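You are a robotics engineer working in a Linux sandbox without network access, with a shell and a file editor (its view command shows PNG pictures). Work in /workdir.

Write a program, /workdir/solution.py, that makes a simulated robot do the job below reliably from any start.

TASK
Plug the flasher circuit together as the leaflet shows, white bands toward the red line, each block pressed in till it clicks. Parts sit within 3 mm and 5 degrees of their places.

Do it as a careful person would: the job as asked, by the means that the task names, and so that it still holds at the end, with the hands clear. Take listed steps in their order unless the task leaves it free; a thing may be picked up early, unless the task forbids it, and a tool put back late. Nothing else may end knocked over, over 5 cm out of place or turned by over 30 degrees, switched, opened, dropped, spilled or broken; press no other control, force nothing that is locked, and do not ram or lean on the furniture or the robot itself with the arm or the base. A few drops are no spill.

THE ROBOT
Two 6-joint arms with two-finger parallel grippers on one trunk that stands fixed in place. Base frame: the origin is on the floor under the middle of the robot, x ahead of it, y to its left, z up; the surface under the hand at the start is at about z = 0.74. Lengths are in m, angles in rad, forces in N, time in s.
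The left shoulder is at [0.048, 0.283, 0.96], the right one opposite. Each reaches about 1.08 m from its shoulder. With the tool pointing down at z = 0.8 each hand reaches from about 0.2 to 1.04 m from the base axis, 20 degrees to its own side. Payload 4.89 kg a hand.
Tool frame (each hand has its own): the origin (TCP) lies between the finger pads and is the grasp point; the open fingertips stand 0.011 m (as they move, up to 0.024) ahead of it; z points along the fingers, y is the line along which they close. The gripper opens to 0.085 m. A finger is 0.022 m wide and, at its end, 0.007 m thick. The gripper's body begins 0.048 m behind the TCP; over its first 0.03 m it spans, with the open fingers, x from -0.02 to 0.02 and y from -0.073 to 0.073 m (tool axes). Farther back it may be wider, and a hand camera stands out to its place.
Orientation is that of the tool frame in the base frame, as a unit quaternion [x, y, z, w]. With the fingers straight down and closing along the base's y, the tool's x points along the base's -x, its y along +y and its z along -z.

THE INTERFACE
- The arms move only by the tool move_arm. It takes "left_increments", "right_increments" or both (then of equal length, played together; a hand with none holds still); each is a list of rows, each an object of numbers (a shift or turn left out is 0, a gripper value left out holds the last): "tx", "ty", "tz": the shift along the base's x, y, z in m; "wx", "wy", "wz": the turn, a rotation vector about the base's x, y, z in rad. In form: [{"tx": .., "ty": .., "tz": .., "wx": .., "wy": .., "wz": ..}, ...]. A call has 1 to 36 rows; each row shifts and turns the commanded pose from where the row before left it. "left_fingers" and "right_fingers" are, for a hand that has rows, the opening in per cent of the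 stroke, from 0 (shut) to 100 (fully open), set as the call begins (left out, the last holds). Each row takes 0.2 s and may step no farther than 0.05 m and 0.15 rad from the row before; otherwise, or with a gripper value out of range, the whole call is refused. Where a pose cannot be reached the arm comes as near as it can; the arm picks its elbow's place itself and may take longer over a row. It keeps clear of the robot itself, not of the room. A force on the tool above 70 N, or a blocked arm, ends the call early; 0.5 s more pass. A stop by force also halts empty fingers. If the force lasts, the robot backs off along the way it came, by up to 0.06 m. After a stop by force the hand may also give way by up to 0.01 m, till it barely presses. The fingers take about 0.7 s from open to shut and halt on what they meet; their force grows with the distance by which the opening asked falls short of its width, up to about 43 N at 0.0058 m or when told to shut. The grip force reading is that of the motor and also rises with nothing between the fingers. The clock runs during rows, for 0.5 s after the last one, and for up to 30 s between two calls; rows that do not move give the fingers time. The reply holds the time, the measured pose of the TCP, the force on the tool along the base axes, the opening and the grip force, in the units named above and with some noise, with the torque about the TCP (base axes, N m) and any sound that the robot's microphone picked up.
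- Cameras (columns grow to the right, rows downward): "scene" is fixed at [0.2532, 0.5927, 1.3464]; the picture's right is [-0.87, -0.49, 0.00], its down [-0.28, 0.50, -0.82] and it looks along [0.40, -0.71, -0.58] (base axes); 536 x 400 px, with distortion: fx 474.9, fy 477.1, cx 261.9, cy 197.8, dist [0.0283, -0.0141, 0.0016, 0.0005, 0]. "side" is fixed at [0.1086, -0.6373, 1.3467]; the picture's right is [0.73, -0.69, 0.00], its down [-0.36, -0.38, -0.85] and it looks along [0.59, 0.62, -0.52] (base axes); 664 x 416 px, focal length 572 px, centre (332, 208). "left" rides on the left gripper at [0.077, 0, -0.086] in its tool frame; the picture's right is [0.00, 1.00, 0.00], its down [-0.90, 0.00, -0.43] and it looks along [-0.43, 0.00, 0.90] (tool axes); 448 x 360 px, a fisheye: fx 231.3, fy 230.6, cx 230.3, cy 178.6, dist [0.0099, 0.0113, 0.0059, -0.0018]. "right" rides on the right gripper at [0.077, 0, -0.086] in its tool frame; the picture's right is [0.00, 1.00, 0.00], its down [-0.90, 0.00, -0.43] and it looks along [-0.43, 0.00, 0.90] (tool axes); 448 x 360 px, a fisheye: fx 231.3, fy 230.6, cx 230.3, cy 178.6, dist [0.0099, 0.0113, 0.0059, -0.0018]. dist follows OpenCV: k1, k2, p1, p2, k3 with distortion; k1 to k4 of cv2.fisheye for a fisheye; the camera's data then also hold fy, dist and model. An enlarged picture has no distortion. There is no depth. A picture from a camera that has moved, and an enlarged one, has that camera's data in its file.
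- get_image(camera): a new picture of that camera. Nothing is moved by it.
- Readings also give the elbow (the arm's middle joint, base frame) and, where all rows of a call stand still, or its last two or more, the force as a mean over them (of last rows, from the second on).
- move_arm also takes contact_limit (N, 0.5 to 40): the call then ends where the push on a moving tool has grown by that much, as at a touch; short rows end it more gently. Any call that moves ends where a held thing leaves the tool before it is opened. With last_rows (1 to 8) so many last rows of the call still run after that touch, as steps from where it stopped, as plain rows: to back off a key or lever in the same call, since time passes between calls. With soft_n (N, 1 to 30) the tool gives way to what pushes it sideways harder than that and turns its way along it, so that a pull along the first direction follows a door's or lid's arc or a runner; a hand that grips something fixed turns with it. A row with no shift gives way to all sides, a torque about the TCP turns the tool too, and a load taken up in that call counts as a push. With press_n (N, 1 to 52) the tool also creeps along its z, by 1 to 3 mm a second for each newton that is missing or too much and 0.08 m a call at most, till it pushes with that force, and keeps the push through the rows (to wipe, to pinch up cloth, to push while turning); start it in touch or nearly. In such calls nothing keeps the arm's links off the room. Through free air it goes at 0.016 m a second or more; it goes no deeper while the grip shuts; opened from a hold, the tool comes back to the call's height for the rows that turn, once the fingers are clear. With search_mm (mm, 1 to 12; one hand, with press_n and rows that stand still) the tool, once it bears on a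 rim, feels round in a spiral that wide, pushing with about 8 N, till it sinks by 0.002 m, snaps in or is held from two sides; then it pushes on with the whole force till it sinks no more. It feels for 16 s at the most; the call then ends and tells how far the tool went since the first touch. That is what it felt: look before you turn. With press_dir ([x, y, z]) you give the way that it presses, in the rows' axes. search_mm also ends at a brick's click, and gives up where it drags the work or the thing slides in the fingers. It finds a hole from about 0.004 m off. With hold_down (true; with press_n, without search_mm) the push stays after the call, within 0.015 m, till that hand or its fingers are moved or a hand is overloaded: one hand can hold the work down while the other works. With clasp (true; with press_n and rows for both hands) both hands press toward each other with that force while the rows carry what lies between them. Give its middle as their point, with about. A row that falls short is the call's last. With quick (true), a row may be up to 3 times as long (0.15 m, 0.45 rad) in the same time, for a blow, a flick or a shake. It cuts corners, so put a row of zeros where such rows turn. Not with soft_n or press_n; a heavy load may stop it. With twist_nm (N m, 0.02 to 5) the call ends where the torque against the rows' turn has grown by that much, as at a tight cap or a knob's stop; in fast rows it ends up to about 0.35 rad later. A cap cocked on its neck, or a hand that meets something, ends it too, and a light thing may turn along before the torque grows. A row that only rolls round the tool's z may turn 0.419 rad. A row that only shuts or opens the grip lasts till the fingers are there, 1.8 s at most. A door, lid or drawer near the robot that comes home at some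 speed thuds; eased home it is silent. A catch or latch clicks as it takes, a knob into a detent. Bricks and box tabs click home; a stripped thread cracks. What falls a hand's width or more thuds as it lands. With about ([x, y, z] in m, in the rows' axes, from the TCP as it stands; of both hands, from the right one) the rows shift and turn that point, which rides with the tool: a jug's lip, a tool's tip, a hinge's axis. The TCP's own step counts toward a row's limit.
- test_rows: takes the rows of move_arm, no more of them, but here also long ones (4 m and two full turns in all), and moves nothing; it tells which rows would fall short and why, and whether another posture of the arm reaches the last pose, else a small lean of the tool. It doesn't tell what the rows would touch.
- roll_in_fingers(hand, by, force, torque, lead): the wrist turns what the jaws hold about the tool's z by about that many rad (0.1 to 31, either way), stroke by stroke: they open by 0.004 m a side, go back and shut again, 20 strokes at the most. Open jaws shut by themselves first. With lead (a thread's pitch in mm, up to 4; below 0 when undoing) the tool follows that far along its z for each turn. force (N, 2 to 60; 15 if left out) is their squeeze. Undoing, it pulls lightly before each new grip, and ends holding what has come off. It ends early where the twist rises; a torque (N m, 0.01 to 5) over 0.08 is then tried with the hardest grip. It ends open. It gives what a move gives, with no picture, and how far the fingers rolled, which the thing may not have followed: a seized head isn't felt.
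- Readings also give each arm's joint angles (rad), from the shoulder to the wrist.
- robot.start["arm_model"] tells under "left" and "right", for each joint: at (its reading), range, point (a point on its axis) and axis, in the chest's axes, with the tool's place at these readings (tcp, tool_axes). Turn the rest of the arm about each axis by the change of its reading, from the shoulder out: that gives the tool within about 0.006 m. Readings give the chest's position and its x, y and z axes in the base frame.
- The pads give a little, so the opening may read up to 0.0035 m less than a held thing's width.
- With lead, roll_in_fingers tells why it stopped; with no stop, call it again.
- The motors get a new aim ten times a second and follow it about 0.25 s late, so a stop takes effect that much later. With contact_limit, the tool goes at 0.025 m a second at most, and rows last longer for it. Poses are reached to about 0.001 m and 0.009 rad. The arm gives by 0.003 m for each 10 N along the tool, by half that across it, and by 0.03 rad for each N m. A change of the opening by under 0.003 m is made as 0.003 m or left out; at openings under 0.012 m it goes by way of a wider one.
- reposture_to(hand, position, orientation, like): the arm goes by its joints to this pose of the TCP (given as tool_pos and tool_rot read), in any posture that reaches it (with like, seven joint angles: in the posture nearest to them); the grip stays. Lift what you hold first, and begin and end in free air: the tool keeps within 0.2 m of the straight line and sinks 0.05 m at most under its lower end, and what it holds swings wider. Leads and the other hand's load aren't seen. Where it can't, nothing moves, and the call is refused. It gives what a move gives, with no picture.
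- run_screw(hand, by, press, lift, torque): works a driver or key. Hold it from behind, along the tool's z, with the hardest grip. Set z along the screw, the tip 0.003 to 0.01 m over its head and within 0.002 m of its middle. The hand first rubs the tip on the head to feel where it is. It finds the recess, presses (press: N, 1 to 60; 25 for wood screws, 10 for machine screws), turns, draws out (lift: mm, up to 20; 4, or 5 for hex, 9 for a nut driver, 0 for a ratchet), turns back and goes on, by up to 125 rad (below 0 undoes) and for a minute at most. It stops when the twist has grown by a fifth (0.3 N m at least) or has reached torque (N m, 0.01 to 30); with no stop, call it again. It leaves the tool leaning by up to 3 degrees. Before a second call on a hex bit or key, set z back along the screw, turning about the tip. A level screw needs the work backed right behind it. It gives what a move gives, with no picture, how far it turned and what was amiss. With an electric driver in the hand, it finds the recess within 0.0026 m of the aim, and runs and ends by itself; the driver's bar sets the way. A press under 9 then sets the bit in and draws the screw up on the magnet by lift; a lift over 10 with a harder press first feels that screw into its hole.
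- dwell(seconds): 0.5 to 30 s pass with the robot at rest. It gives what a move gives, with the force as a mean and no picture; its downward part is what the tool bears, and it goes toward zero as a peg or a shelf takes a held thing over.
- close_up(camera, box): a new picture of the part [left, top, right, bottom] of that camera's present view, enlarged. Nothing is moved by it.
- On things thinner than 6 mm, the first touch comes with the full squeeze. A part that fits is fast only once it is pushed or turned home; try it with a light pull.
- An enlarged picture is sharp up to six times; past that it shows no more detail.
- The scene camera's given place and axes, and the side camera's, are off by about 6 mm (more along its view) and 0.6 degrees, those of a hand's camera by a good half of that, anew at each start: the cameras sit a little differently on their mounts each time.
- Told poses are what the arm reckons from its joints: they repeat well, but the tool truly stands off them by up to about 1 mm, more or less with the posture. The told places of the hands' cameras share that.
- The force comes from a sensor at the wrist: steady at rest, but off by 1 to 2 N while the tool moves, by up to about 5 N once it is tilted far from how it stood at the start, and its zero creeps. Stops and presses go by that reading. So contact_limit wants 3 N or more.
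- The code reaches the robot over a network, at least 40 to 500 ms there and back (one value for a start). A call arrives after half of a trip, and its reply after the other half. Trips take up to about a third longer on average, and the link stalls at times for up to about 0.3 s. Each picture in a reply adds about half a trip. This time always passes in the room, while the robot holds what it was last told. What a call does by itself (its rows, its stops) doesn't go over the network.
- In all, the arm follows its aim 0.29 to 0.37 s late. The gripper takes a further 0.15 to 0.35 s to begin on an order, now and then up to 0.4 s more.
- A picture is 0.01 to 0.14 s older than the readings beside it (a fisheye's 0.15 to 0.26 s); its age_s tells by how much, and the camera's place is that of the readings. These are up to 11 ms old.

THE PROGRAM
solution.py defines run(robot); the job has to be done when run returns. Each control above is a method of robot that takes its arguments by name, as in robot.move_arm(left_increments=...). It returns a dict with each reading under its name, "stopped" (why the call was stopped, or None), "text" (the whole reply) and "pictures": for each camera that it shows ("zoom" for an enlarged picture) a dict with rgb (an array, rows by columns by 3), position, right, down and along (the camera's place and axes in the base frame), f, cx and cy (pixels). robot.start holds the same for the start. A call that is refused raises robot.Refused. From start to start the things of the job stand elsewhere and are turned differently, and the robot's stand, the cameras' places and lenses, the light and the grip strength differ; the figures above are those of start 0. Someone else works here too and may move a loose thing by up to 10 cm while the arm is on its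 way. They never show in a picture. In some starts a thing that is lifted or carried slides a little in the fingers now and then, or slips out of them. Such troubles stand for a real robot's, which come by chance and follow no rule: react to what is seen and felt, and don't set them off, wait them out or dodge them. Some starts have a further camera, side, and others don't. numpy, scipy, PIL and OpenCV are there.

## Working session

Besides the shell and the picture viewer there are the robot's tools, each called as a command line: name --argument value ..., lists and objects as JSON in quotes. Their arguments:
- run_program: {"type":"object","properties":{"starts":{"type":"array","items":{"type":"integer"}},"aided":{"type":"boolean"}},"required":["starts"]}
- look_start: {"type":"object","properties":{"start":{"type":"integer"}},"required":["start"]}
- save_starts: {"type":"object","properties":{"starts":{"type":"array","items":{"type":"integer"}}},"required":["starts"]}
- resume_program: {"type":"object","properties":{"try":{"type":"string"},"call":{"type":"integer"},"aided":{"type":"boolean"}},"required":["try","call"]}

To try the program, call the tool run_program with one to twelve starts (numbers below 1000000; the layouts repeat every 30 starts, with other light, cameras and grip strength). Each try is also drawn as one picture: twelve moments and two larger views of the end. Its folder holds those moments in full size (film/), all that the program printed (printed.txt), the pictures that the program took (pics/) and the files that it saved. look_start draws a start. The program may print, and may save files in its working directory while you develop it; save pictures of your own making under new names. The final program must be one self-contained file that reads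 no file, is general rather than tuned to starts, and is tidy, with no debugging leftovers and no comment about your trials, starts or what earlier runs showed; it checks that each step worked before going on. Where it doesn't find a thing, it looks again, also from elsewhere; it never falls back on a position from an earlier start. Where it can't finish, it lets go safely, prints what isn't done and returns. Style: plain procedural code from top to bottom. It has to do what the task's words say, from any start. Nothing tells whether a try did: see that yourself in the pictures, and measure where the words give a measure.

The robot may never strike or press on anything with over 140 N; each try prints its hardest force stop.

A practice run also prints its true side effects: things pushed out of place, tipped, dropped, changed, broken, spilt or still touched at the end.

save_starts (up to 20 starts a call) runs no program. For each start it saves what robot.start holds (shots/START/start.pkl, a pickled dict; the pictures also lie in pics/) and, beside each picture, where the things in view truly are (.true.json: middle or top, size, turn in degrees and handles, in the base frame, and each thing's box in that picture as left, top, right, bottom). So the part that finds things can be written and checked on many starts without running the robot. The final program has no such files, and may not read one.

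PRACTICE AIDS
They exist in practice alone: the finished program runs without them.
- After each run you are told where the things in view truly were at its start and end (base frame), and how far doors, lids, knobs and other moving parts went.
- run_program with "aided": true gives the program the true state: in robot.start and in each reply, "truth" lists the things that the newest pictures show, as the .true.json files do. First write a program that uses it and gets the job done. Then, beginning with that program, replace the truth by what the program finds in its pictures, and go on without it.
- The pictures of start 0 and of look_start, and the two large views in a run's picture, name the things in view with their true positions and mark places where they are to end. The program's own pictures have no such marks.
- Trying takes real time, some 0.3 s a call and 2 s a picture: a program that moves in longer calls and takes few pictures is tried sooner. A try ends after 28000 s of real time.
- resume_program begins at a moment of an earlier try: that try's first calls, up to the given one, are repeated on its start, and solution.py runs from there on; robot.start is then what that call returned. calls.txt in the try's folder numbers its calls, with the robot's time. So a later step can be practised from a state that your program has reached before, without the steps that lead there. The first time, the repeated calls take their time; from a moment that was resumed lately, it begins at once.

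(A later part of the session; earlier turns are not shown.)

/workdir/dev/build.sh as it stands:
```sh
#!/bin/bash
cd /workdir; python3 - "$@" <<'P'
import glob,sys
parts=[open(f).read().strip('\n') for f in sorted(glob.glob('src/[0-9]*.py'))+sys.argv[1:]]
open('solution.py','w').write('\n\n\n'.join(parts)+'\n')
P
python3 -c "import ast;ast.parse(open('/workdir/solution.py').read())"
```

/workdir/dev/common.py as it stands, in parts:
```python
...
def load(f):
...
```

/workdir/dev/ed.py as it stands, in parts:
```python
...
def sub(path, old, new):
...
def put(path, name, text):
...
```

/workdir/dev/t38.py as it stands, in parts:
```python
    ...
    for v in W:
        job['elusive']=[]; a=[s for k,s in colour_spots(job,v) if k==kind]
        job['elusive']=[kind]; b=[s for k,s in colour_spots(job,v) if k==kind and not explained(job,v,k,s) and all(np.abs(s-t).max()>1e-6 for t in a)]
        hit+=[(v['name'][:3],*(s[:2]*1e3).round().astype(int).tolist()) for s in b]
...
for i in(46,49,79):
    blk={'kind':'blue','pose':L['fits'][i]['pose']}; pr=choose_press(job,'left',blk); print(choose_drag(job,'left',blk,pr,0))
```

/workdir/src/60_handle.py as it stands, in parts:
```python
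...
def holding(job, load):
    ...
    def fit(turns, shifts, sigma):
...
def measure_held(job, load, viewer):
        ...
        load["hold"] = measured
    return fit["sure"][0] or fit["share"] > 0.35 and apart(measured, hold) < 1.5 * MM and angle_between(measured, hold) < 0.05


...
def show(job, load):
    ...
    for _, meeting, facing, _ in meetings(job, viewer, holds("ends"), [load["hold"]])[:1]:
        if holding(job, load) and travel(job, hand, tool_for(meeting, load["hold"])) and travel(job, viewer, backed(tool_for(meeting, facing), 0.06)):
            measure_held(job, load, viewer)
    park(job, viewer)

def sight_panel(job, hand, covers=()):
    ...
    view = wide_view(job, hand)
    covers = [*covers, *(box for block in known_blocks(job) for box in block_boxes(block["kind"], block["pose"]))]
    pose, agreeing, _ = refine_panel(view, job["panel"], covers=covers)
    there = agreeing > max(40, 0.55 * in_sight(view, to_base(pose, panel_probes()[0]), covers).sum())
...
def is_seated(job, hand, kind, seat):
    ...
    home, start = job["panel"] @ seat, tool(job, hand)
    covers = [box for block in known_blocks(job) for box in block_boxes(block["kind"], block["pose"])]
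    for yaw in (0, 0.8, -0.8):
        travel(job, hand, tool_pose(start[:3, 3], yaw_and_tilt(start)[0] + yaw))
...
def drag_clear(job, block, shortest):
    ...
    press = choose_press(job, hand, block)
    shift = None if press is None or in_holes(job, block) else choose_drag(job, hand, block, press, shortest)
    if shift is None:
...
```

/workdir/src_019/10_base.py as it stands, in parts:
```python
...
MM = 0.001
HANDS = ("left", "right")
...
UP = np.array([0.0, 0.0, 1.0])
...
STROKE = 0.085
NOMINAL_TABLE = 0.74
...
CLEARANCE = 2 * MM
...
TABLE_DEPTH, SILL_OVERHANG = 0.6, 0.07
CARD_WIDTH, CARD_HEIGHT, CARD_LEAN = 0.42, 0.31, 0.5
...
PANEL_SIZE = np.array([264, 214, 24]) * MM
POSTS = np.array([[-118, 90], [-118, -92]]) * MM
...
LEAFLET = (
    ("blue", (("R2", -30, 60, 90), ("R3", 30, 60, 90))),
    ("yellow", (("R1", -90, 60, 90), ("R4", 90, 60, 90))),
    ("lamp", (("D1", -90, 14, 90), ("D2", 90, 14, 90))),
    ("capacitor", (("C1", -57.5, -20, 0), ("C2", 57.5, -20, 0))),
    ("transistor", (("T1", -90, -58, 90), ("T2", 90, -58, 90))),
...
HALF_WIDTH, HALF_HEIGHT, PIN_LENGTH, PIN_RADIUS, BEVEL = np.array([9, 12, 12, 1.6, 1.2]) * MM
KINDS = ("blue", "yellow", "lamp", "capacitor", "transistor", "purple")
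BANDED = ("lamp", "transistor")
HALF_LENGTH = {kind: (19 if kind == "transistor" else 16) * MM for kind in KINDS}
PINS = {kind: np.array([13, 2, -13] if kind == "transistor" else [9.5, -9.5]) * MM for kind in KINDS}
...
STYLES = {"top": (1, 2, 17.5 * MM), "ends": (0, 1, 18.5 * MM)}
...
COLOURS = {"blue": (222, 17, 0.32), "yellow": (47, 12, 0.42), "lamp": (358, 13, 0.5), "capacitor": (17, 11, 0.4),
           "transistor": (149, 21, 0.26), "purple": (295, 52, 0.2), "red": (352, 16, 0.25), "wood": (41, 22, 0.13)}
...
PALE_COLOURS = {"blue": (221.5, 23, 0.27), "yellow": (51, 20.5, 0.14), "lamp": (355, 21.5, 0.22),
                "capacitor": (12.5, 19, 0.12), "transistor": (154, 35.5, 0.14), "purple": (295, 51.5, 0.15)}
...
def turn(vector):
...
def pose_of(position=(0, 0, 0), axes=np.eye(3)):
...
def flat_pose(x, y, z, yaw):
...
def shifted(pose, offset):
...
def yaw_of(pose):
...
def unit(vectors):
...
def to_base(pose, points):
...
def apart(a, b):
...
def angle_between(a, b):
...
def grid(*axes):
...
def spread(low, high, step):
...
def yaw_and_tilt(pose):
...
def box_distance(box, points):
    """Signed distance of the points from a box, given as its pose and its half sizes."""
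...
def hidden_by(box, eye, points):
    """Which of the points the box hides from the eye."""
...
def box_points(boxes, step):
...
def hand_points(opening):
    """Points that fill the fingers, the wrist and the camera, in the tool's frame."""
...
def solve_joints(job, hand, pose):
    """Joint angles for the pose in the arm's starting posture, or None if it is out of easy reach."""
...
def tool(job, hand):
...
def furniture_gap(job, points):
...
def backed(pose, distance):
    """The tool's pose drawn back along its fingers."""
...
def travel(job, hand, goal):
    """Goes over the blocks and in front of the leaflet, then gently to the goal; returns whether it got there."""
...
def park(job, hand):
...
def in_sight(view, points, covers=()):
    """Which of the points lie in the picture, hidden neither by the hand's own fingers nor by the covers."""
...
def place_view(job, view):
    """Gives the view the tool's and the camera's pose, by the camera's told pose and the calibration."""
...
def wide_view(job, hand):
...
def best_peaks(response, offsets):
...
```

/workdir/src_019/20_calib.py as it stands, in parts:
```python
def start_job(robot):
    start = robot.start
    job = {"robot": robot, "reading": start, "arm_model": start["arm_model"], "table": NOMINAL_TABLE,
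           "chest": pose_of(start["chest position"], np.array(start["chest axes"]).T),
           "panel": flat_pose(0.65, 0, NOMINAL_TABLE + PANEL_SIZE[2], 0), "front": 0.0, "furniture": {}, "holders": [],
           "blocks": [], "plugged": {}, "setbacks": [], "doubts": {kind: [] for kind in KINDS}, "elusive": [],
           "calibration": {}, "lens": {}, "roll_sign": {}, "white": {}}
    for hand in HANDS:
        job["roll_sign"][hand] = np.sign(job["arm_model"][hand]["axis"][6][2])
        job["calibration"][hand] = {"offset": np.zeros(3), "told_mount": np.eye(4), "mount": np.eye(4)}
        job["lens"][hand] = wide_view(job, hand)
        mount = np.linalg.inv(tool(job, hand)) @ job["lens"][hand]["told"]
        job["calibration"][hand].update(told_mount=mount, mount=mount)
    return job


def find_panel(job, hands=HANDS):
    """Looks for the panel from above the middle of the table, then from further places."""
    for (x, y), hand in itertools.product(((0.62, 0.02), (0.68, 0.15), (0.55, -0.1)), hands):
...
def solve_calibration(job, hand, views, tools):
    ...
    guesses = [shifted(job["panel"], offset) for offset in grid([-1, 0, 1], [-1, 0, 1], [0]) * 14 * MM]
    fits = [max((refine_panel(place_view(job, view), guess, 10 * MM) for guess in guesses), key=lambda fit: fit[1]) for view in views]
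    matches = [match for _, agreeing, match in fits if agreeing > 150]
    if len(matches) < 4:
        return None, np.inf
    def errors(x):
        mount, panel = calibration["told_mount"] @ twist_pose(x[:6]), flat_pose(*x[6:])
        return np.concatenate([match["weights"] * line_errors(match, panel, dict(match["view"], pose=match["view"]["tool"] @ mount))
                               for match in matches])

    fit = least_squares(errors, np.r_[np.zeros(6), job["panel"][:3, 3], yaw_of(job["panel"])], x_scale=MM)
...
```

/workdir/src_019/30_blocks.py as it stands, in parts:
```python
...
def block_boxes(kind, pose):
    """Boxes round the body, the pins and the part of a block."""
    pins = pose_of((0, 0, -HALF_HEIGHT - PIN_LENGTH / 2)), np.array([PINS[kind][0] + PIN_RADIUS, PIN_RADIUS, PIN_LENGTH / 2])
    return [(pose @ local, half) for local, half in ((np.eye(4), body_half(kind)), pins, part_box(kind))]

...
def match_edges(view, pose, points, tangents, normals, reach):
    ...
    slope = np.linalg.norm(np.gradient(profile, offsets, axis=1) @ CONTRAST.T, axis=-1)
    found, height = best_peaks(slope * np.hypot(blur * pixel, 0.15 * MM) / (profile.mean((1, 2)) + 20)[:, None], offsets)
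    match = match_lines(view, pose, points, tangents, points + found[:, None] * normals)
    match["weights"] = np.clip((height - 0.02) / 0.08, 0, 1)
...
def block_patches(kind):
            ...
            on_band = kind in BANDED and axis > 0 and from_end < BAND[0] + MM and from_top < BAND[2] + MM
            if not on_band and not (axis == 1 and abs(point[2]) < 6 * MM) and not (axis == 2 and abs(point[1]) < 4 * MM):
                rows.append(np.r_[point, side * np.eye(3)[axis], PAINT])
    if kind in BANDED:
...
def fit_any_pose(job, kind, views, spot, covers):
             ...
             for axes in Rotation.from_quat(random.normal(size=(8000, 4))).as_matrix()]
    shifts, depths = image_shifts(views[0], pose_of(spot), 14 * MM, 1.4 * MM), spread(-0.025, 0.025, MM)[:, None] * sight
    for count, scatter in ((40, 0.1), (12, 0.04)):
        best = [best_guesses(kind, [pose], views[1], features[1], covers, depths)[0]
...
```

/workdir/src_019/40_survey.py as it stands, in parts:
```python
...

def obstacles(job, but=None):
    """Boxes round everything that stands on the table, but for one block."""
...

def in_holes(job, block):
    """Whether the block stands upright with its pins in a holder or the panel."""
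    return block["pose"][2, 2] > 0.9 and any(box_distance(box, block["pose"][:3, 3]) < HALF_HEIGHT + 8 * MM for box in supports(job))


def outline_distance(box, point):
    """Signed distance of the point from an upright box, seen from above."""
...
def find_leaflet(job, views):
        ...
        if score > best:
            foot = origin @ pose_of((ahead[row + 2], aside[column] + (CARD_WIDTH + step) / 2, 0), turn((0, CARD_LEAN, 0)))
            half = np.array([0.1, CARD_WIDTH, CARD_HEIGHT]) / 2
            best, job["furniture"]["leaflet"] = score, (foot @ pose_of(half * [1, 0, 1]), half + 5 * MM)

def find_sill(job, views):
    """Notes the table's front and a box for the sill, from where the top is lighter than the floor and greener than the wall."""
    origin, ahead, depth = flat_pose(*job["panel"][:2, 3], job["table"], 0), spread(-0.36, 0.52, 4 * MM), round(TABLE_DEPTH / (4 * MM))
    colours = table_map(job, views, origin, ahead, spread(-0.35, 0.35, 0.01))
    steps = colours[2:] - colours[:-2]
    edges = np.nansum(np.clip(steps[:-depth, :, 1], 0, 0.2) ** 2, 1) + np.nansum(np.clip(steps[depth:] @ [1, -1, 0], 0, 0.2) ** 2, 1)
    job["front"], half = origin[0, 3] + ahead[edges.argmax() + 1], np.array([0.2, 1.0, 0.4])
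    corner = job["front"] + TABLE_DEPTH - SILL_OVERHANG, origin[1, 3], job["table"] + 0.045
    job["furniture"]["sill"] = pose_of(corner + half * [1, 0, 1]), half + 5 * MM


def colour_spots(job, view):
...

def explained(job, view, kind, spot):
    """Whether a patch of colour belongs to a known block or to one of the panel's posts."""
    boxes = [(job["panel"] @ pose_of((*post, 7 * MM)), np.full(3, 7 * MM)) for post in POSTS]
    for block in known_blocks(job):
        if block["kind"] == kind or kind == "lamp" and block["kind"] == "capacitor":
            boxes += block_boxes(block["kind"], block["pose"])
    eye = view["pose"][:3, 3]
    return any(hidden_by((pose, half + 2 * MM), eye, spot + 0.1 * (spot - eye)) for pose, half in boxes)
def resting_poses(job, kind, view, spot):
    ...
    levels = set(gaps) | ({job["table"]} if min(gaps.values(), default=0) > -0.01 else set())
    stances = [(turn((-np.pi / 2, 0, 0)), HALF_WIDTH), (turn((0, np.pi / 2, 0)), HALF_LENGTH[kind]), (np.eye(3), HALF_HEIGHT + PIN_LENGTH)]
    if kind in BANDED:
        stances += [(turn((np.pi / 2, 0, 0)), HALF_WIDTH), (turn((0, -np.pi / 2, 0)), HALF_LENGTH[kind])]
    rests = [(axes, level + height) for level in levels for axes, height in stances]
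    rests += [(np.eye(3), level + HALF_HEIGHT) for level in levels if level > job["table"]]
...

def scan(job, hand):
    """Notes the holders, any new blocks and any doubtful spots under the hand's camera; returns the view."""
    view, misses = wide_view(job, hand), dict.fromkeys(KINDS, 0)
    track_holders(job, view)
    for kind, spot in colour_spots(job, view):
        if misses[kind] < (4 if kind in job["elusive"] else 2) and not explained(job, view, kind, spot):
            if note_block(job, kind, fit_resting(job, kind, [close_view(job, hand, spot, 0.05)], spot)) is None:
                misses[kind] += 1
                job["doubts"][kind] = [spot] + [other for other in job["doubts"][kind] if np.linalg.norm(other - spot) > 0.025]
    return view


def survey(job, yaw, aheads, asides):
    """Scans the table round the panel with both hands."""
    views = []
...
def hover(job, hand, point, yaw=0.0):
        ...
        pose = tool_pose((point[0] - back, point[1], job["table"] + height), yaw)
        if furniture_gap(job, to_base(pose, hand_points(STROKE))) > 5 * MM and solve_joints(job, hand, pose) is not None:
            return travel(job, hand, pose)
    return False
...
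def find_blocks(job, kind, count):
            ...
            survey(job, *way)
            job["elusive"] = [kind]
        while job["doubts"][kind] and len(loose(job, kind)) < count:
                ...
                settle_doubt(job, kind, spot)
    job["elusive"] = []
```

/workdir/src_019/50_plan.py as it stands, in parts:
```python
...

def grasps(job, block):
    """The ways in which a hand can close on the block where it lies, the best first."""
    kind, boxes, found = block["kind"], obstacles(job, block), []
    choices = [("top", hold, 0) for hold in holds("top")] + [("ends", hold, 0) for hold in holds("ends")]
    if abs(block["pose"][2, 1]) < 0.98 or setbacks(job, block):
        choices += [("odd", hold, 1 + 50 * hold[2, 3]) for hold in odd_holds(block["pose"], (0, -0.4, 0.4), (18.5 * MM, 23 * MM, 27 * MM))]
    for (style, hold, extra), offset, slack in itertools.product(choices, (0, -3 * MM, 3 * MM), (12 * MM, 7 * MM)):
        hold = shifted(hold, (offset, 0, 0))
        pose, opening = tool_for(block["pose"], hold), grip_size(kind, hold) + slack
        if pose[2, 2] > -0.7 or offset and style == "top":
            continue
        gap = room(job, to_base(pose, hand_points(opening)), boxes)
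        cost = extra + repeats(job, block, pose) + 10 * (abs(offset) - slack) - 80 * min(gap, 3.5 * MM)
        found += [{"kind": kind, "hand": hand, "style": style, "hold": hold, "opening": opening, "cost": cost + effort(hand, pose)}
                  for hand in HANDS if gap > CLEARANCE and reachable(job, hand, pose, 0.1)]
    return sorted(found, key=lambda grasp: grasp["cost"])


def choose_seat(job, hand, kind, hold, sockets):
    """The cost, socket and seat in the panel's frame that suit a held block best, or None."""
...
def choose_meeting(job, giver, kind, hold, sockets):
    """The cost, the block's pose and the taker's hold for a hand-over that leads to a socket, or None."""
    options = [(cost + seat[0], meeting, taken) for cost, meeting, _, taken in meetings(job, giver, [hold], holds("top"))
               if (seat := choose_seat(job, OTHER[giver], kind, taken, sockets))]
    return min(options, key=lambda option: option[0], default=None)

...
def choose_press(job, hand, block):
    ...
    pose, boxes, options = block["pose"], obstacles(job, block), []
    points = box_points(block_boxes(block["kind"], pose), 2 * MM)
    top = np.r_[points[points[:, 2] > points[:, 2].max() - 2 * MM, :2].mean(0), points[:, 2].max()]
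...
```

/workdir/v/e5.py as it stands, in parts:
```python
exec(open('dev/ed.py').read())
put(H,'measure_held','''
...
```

```bash
cd /workdir && cat > v/e6.py <<'E'
exec(open('dev/ed.py').read())
sub(C,'''    fits = [max((refine_panel(place_view(job, view), guess, 10 * MM) for guess in guesses), key=lambda fit: fit[1]) for view in views]
''','''    fits = [max((refine_panel(place_view(job, view), guess, 10 * MM) for guess in guesses), key=lambda fit: fit[1])
            for view in views]
''')
sub(C,'''        return np.concatenate([match["weights"] * line_errors(match, panel, dict(match["view"], pose=match["view"]["tool"] @ mount))
                               for match in matches])
''','''        placed = [dict(match["view"], pose=match["view"]["tool"] @ mount) for match in matches]
        return np.concatenate([match["weights"] * line_errors(match, panel, view) for match, view in zip(matches, placed)])
'''.replace('''np.concatenate([match["weights"] * line_errors(match, panel, view) for match, view in zip(matches, placed)])''','''np.concatenate([match["weights"] * line_errors(match, panel, view)
                               for match, view in zip(matches, placed)])'''))
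sub(K,'''    pins = pose_of((0, 0, -HALF_HEIGHT - PIN_LENGTH / 2)), np.array([PINS[kind][0] + PIN_RADIUS, PIN_RADIUS, PIN_LENGTH / 2])
''','''    pins_half = np.array([PINS[kind][0] + PIN_RADIUS, PIN_RADIUS, PIN_LENGTH / 2])
    pins = pose_of((0, 0, -HALF_HEIGHT - PIN_LENGTH / 2)), pins_half
''')
sub(K,'''    found, height = best_peaks(slope * np.hypot(blur * pixel, 0.15 * MM) / (profile.mean((1, 2)) + 20)[:, None], offsets)
''','''    brightness = profile.mean((1, 2))[:, None] + 20
    found, height = best_peaks(slope * np.hypot(blur * pixel, 0.15 * MM) / brightness, offsets)
''')
sub(K,'''            if not on_band and not (axis == 1 and abs(point[2]) < 6 * MM) and not (axis == 2 and abs(point[1]) < 4 * MM):
''','''            on_lettering, under_part = axis == 1 and abs(point[2]) < 6 * MM, axis == 2 and abs(point[1]) < 4 * MM
            if not (on_band or on_lettering or under_part):
''')
sub(K,'''    shifts, depths = image_shifts(views[0], pose_of(spot), 14 * MM, 1.4 * MM), spread(-0.025, 0.025, MM)[:, None] * sight
''','''    shifts = image_shifts(views[0], pose_of(spot), 14 * MM, 1.4 * MM)
    depths = spread(-0.025, 0.025, MM)[:, None] * sight
''')
put(S,'obstacles','''
def post_boxes(job):
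    return [(job["panel"] @ pose_of((*post, 7 * MM)), np.full(3, 7 * MM)) for post in POSTS]


def boxes_round(blocks):
    return [box for block in blocks for box in block_boxes(block["kind"], block["pose"])]


def obstacles(job, but=None):
    """Boxes round everything that stands on the table, but for one block."""
    return supports(job) + post_boxes(job) + boxes_round(block for block in known_blocks(job) if block is not but)
''')
put(S,'in_holes','''
def in_holes(job, block):
    """Whether the block stands upright with its pins in a holder or the panel."""
    height = min(box_distance(box, block["pose"][:3, 3]) for box in supports(job))
    return block["pose"][2, 2] > 0.9 and height < HALF_HEIGHT + 8 * MM
''')
sub(S,'''            foot = origin @ pose_of((ahead[row + 2], aside[column] + (CARD_WIDTH + step) / 2, 0), turn((0, CARD_LEAN, 0)))
''','''            middle = ahead[row + 2], aside[column] + (CARD_WIDTH + step) / 2, 0
            foot = origin @ pose_of(middle, turn((0, CARD_LEAN, 0)))
''')
put(S,'find_sill','''
def find_sill(job, views):
    """Notes the table's front and a box for the sill: the top is lighter than the floor and greener than the wall."""
    origin, ahead = flat_pose(*job["panel"][:2, 3], job["table"], 0), spread(-0.36, 0.52, 4 * MM)
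    colours, depth = table_map(job, views, origin, ahead, spread(-0.35, 0.35, 0.01)), round(TABLE_DEPTH / (4 * MM))
    steps = colours[2:] - colours[:-2]
    edges = sum(np.nansum(np.clip(edge, 0, 0.2) ** 2, 1) for edge in (steps[:-depth, :, 1], steps[depth:] @ [1, -1, 0]))
    job["front"], half = origin[0, 3] + ahead[edges.argmax() + 1], np.array([0.2, 1.0, 0.4])
    corner = job["front"] + TABLE_DEPTH - SILL_OVERHANG, origin[1, 3], job["table"] + 0.045
    job["furniture"]["sill"] = pose_of(corner + half * [1, 0, 1]), half + 5 * MM
''')
put(S,'colour_spots','''
def colour_peaks(job, view, colour, radius):
    """Strengths and places of the lone patches of a colour and radius that lie in plain sight under the camera."""
    eye, step = view["pose"][:3, 3], 2 * MM
    origin = flat_pose(eye[0] - 0.25, eye[1] - 0.25, job["table"] + 0.015, 0)
    paint, valid = plan_view(view, colour_map(job, view, colour), origin, (250, 250), step)
    patch, around = (cv2.GaussianBlur(paint * valid, (0, 0), blur / step) for blur in (radius, 28 * MM))
    cells = np.argwhere((patch > 0.3) & (patch > 2.2 * around) & (patch == cv2.dilate(patch, np.ones((13, 13)))))
    peaks = [(patch[tuple(cell)], to_base(origin, np.r_[cell * step, 0])) for cell in cells]
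    return [(strength, spot) for strength, spot in peaks if spot[0] > job["front"] and unit(eye - spot)[2] > 0.8
            and in_sight(view, spot + grid([-0.02, 0.02], [-0.02, 0.02], [0])).all()]


def colour_spots(job, view):
    """Kinds and places of the patches of colour that may be blocks, the clearest first; pale ones for an elusive kind."""
    spots = []
    for kind in KINDS:
        radius, rank = (2 * MM, 1) if kind == "lamp" else (7 * MM, 2)
        clear = colour_peaks(job, view, COLOURS[kind], radius)
        pale = colour_peaks(job, view, PALE_COLOURS[kind], radius) if kind == job["elusive"] else []
        spots += [(rank + strength, kind, spot) for strength, spot in clear]
        spots += [(strength, kind, spot) for strength, spot in pale
                  if all(np.linalg.norm(other - spot) > 0.012 for _, other in clear)
                  and all(outline_distance(holder, spot) > 0 for holder in supports(job)[1:])]
    return [(kind, spot) for _, kind, spot in sorted(spots, key=lambda entry: -entry[0])]
'''.replace('Kinds and places of the patches of colour that may be blocks, the clearest first; pale ones for an elusive kind.','Kinds and places of the patches that may be blocks, the clearest first; pale ones too for an elusive kind.'))
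sub(S,'job["elusive"] = [kind]','job["elusive"] = kind'); sub(S,'job["elusive"] = []','job["elusive"] = None')
put(S,'explained','''
def explained(job, view, kind, spot):
    """Whether a patch of colour belongs to a known block or to one of the panel's posts."""
    eye, owners = view["pose"][:3, 3], (kind, "capacitor") if kind == "lamp" else (kind,)
    boxes = post_boxes(job) + boxes_round(block for block in known_blocks(job) if block["kind"] in owners)
    return any(hidden_by((pose, half + 2 * MM), eye, spot + 0.1 * (spot - eye)) for pose, half in boxes)
''')
sub(S,'''    stances = [(turn((-np.pi / 2, 0, 0)), HALF_WIDTH), (turn((0, np.pi / 2, 0)), HALF_LENGTH[kind]), (np.eye(3), HALF_HEIGHT + PIN_LENGTH)]
    if kind in BANDED:
        stances += [(turn((np.pi / 2, 0, 0)), HALF_WIDTH), (turn((0, -np.pi / 2, 0)), HALF_LENGTH[kind])]
''','''    stances = [(np.eye(3), HALF_HEIGHT + PIN_LENGTH)]
    for angle in (np.pi / 2, -np.pi / 2) if kind in BANDED else (np.pi / 2,):
        stances += [(turn((-angle, 0, 0)), HALF_WIDTH), (turn((0, angle, 0)), HALF_LENGTH[kind])]
''')
put(S,'scan','''
def scan(job, hand):
    """Notes the holders, any new blocks and any doubtful spots under the hand's camera; returns the view."""
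    view, misses = wide_view(job, hand), dict.fromkeys(KINDS, 0)
    track_holders(job, view)
    for kind, spot in colour_spots(job, view):
        if misses[kind] >= (4 if kind == job["elusive"] else 2) or explained(job, view, kind, spot):
            continue
        if note_block(job, kind, fit_resting(job, kind, [close_view(job, hand, spot, 0.05)], spot)) is None:
            misses[kind] += 1
            older = [other for other in job["doubts"][kind] if np.linalg.norm(other - spot) > 0.025]
            job["doubts"][kind] = [spot] + older
    return view
''')
sub(S,'''        if furniture_gap(job, to_base(pose, hand_points(STROKE))) > 5 * MM and solve_joints(job, hand, pose) is not None:
''','''        gap = furniture_gap(job, to_base(pose, hand_points(STROKE)))
        if gap > 5 * MM and solve_joints(job, hand, pose) is not None:
''')
put(P,'grasps','''
def grasps(job, block):
    """The ways in which a hand can close on the block where it lies, the best first."""
    kind, boxes, found = block["kind"], obstacles(job, block), []
    choices = [(style, hold, 0) for style in STYLES for hold in holds(style)]
    if abs(block["pose"][2, 1]) < 0.98 or setbacks(job, block):
        odd = odd_holds(block["pose"], (0, -0.4, 0.4), (18.5 * MM, 23 * MM, 27 * MM))
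        choices += [("odd", hold, 1 + 50 * hold[2, 3]) for hold in odd]
    for (style, hold, extra), offset, slack in itertools.product(choices, (0, -3 * MM, 3 * MM), (12 * MM, 7 * MM)):
        hold = shifted(hold, (offset, 0, 0))
        pose, opening = tool_for(block["pose"], hold), grip_size(kind, hold) + slack
        if pose[2, 2] > -0.7 or offset and style == "top":
            continue
        gap = room(job, to_base(pose, hand_points(opening)), boxes)
        cost = extra + repeats(job, block, pose) + 10 * (abs(offset) - slack) - 80 * min(gap, 3.5 * MM)
        found += [dict(kind=kind, hand=hand, style=style, hold=hold, opening=opening, cost=cost + effort(hand, pose))
                  for hand in HANDS if gap > CLEARANCE and reachable(job, hand, pose, 0.1)]
    return sorted(found, key=lambda grasp: grasp["cost"])
''')
sub(P,'''    options = [(cost + seat[0], meeting, taken) for cost, meeting, _, taken in meetings(job, giver, [hold], holds("top"))
''','''    options = [(cost + seat[0], meeting, taken)
               for cost, meeting, _, taken in meetings(job, giver, [hold], holds("top"))
''')
put(P,'choose_drag','''
def grasp_room(job, hand, block, shift, boxes):
    """The most room that the hand has, within its reach, for grasping the block after the shift."""
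    options = []
    for hold in odd_holds(block["pose"]):
        pose = shifted(tool_for(block["pose"], hold), shift)
        options.append((room(job, to_base(pose, hand_points(grip_size(block["kind"], hold) + 12 * MM)), boxes), pose))
    gap, pose = max(options, key=lambda option: option[0], default=(0.0, None))
    return gap if gap > 0 and reachable(job, hand, shifted(pose, (0.01, 0, 0)), 0.1) else 0.0


def choose_drag(job, hand, block, press, shortest):
    """A short, free shift of a block under the pressing fingers that gives room for a grasp or round it, or None."""
    pose, boxes, options = block["pose"], obstacles(job, block), []
    body = box_points(boxes_round([block]), 3 * MM)
    moving = np.r_[body[body[:, 2] > body[:, 2].min() + 6 * MM], to_base(press, hand_points(0.0))]
    least, front = min(room(job, moving, boxes) - 0.5 * MM, MM), min(pose[0, 3], job["front"] + 0.035)
    along_panel = yaw_of(job["panel"]) + np.arange(4) * np.pi / 2
    for yaw in np.r_[yaw_and_tilt(press)[0] + np.arange(24) * np.pi / 12, along_panel]:
        for distance in spread(6 * MM, 0.12, 4 * MM):
            shift = turn(UP * yaw)[:, 0] * distance
            clear = room(job, moving + shift, boxes)
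            if pose[0, 3] + shift[0] < front or clear <= least:
                break
            if distance >= shortest:
                gap = grasp_room(job, hand, block, shift, boxes)
                worth = min(gap, 9 * MM) if gap > 0 else 0.2 * clear - 0.02
                options.append((0.06 * distance + 0.02 * shift[0] - worth, shift))
                if gap > 9 * MM:
                    break
    return min(options, key=lambda option: option[0], default=(0, None))[1]
''')
sub(P,'box_points(block_boxes(block["kind"], pose), 2 * MM)','box_points(boxes_round([block]), 2 * MM)')
sub(H,'''    return fit["sure"][0] or fit["share"] > 0.35 and apart(measured, hold) < 1.5 * MM and angle_between(measured, hold) < 0.05
''','''    unchanged = apart(measured, hold) < 1.5 * MM and angle_between(measured, hold) < 0.05
    return fit["sure"][0] or unchanged and fit["share"] > 0.35
''')
sub(H,'''        if holding(job, load) and travel(job, hand, tool_for(meeting, load["hold"])) and travel(job, viewer, backed(tool_for(meeting, facing), 0.06)):
''','''        showing, viewing = tool_for(meeting, load["hold"]), backed(tool_for(meeting, facing), 0.06)
        if holding(job, load) and travel(job, hand, showing) and travel(job, viewer, viewing):
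''')
sub(H,'''    covers = [*covers, *(box for block in known_blocks(job) for box in block_boxes(block["kind"], block["pose"]))]
''','''    covers = [*covers, *boxes_round(known_blocks(job))]
''')
sub(H,'''    covers = [box for block in known_blocks(job) for box in block_boxes(block["kind"], block["pose"])]
''','''    covers = boxes_round(known_blocks(job))
''')
put(M,'run','''
def get_bearings(job):
    """Finds the panel and calibrates both hand cameras on it; returns whether that worked in one of three tries."""
    for hands in (HANDS, HANDS[::-1], HANDS):
        if find_panel(job, hands) and all(calibrate(job, hand) for hand in HANDS):
            return True
    return False


def run(robot):
    job = start_job(robot)
    if not get_bearings(job):
        print("Nothing is plugged in: the panel was not found.")
        return
    for kind, sockets in LEAFLET:
        if not fill(job, kind, sockets):
            break
    for hand in HANDS:
        park(job, hand)
    missing = [socket[0] for _, sockets in LEAFLET for socket in empty(job, sockets)]
    print("Not plugged in: " + ", ".join(missing) if missing else "All blocks are plugged in.")
''')
put(C,'start_job','''
def start_job(robot):
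    """The state of the job: the robot, its cameras, and all that becomes known about the table."""
    start = robot.start
    job = {"robot": robot, "reading": start, "arm_model": start["arm_model"], "roll_sign": {},
           "chest": pose_of(start["chest position"], np.array(start["chest axes"]).T),
           "calibration": {}, "lens": {}, "white": {},
           "table": NOMINAL_TABLE, "front": 0.0, "furniture": {}, "holders": [],
           "panel": flat_pose(0.65, 0, NOMINAL_TABLE + PANEL_SIZE[2], 0), "blocks": [], "plugged": {},
           "doubts": {kind: [] for kind in KINDS}, "elusive": None, "setbacks": []}
    for hand in HANDS:
        job["roll_sign"][hand] = np.sign(job["arm_model"][hand]["axis"][6][2])
        job["calibration"][hand] = {"offset": np.zeros(3), "told_mount": np.eye(4), "mount": np.eye(4)}
        job["lens"][hand] = wide_view(job, hand)
        mount = np.linalg.inv(tool(job, hand)) @ job["lens"][hand]["told"]
        job["calibration"][hand].update(told_mount=mount, mount=mount)
    return job
''')
E
python3 v/e6.py; dev/build.sh; python3 dev/lint.py; awk 'length>120{print FILENAME":"FNR": "$0}' src/*.py; sed -i "s/job\['elusive'\]=\[\]/job['elusive']=None/; s/job\['elusive'\]=\[kind\]/job['elusive']=kind/" dev/t38.py; python3 dev/t38.py | cut -c1-150; head -3 src/20_calib.py
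```

```text
undefined {'refusal'}
unused ['run'] []
blue 35 0 []
yellow 35 18 [('285', 582, 463), ('291', 912, 161), ('294', 902, 323), ('297', 592, 469), ('299', 582, 464), ('306', 910, -27), ('306', 896, -95), ('3
lamp 35 25 [('285', 554, 253), ('287', 524, 21), ('287', 554, 249), ('289', 554, 245), ('291', 878, 119), ('299', 552, 248), ('302', 523, 19), ('306',
capacitor 35 25 [('287', 570, 333), ('287', 532, 237), ('289', 572, 333), ('291', 892, 159), ('291', 878, 119), ('306', 884, -33), ('306', 876, -75), 
transistor 35 11 [('263', 789, 375), ('263', 865, 319), ('304', 730, -156), ('312', 474, -263), ('316', 511, -62), ('322', 830, 244), ('330', 539, 517
[-0.0257  0.      0.    ]
[-0.0257  0.      0.    ]
[-0.0257  0.      0.    ]
def start_job(robot):
    """The state of the job: the robot, its cameras, and all that becomes known about the table."""
    start = robot.start
```

```bash
cd /workdir && ls && wc -l src/*.py solution.py && dev/build.sh && python dev/lint.py; ls runs | tail -5
```

```text
dev
pics
runs
shots
solution.py
src
src_013
src_015
src_017
src_019
src_wip
start0
trace.txt
v
   505 src/10_base.py
    86 src/20_calib.py
   242 src/30_blocks.py
   293 src/40_survey.py
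   187 src/50_plan.py
   259 src/60_handle.py
    68 src/70_main.py
  1652 solution.py
  3292 total
undefined {'refusal'}
unused ['run'] []
019_start92
019_start95
019_start96
019_start97
019_start98
```

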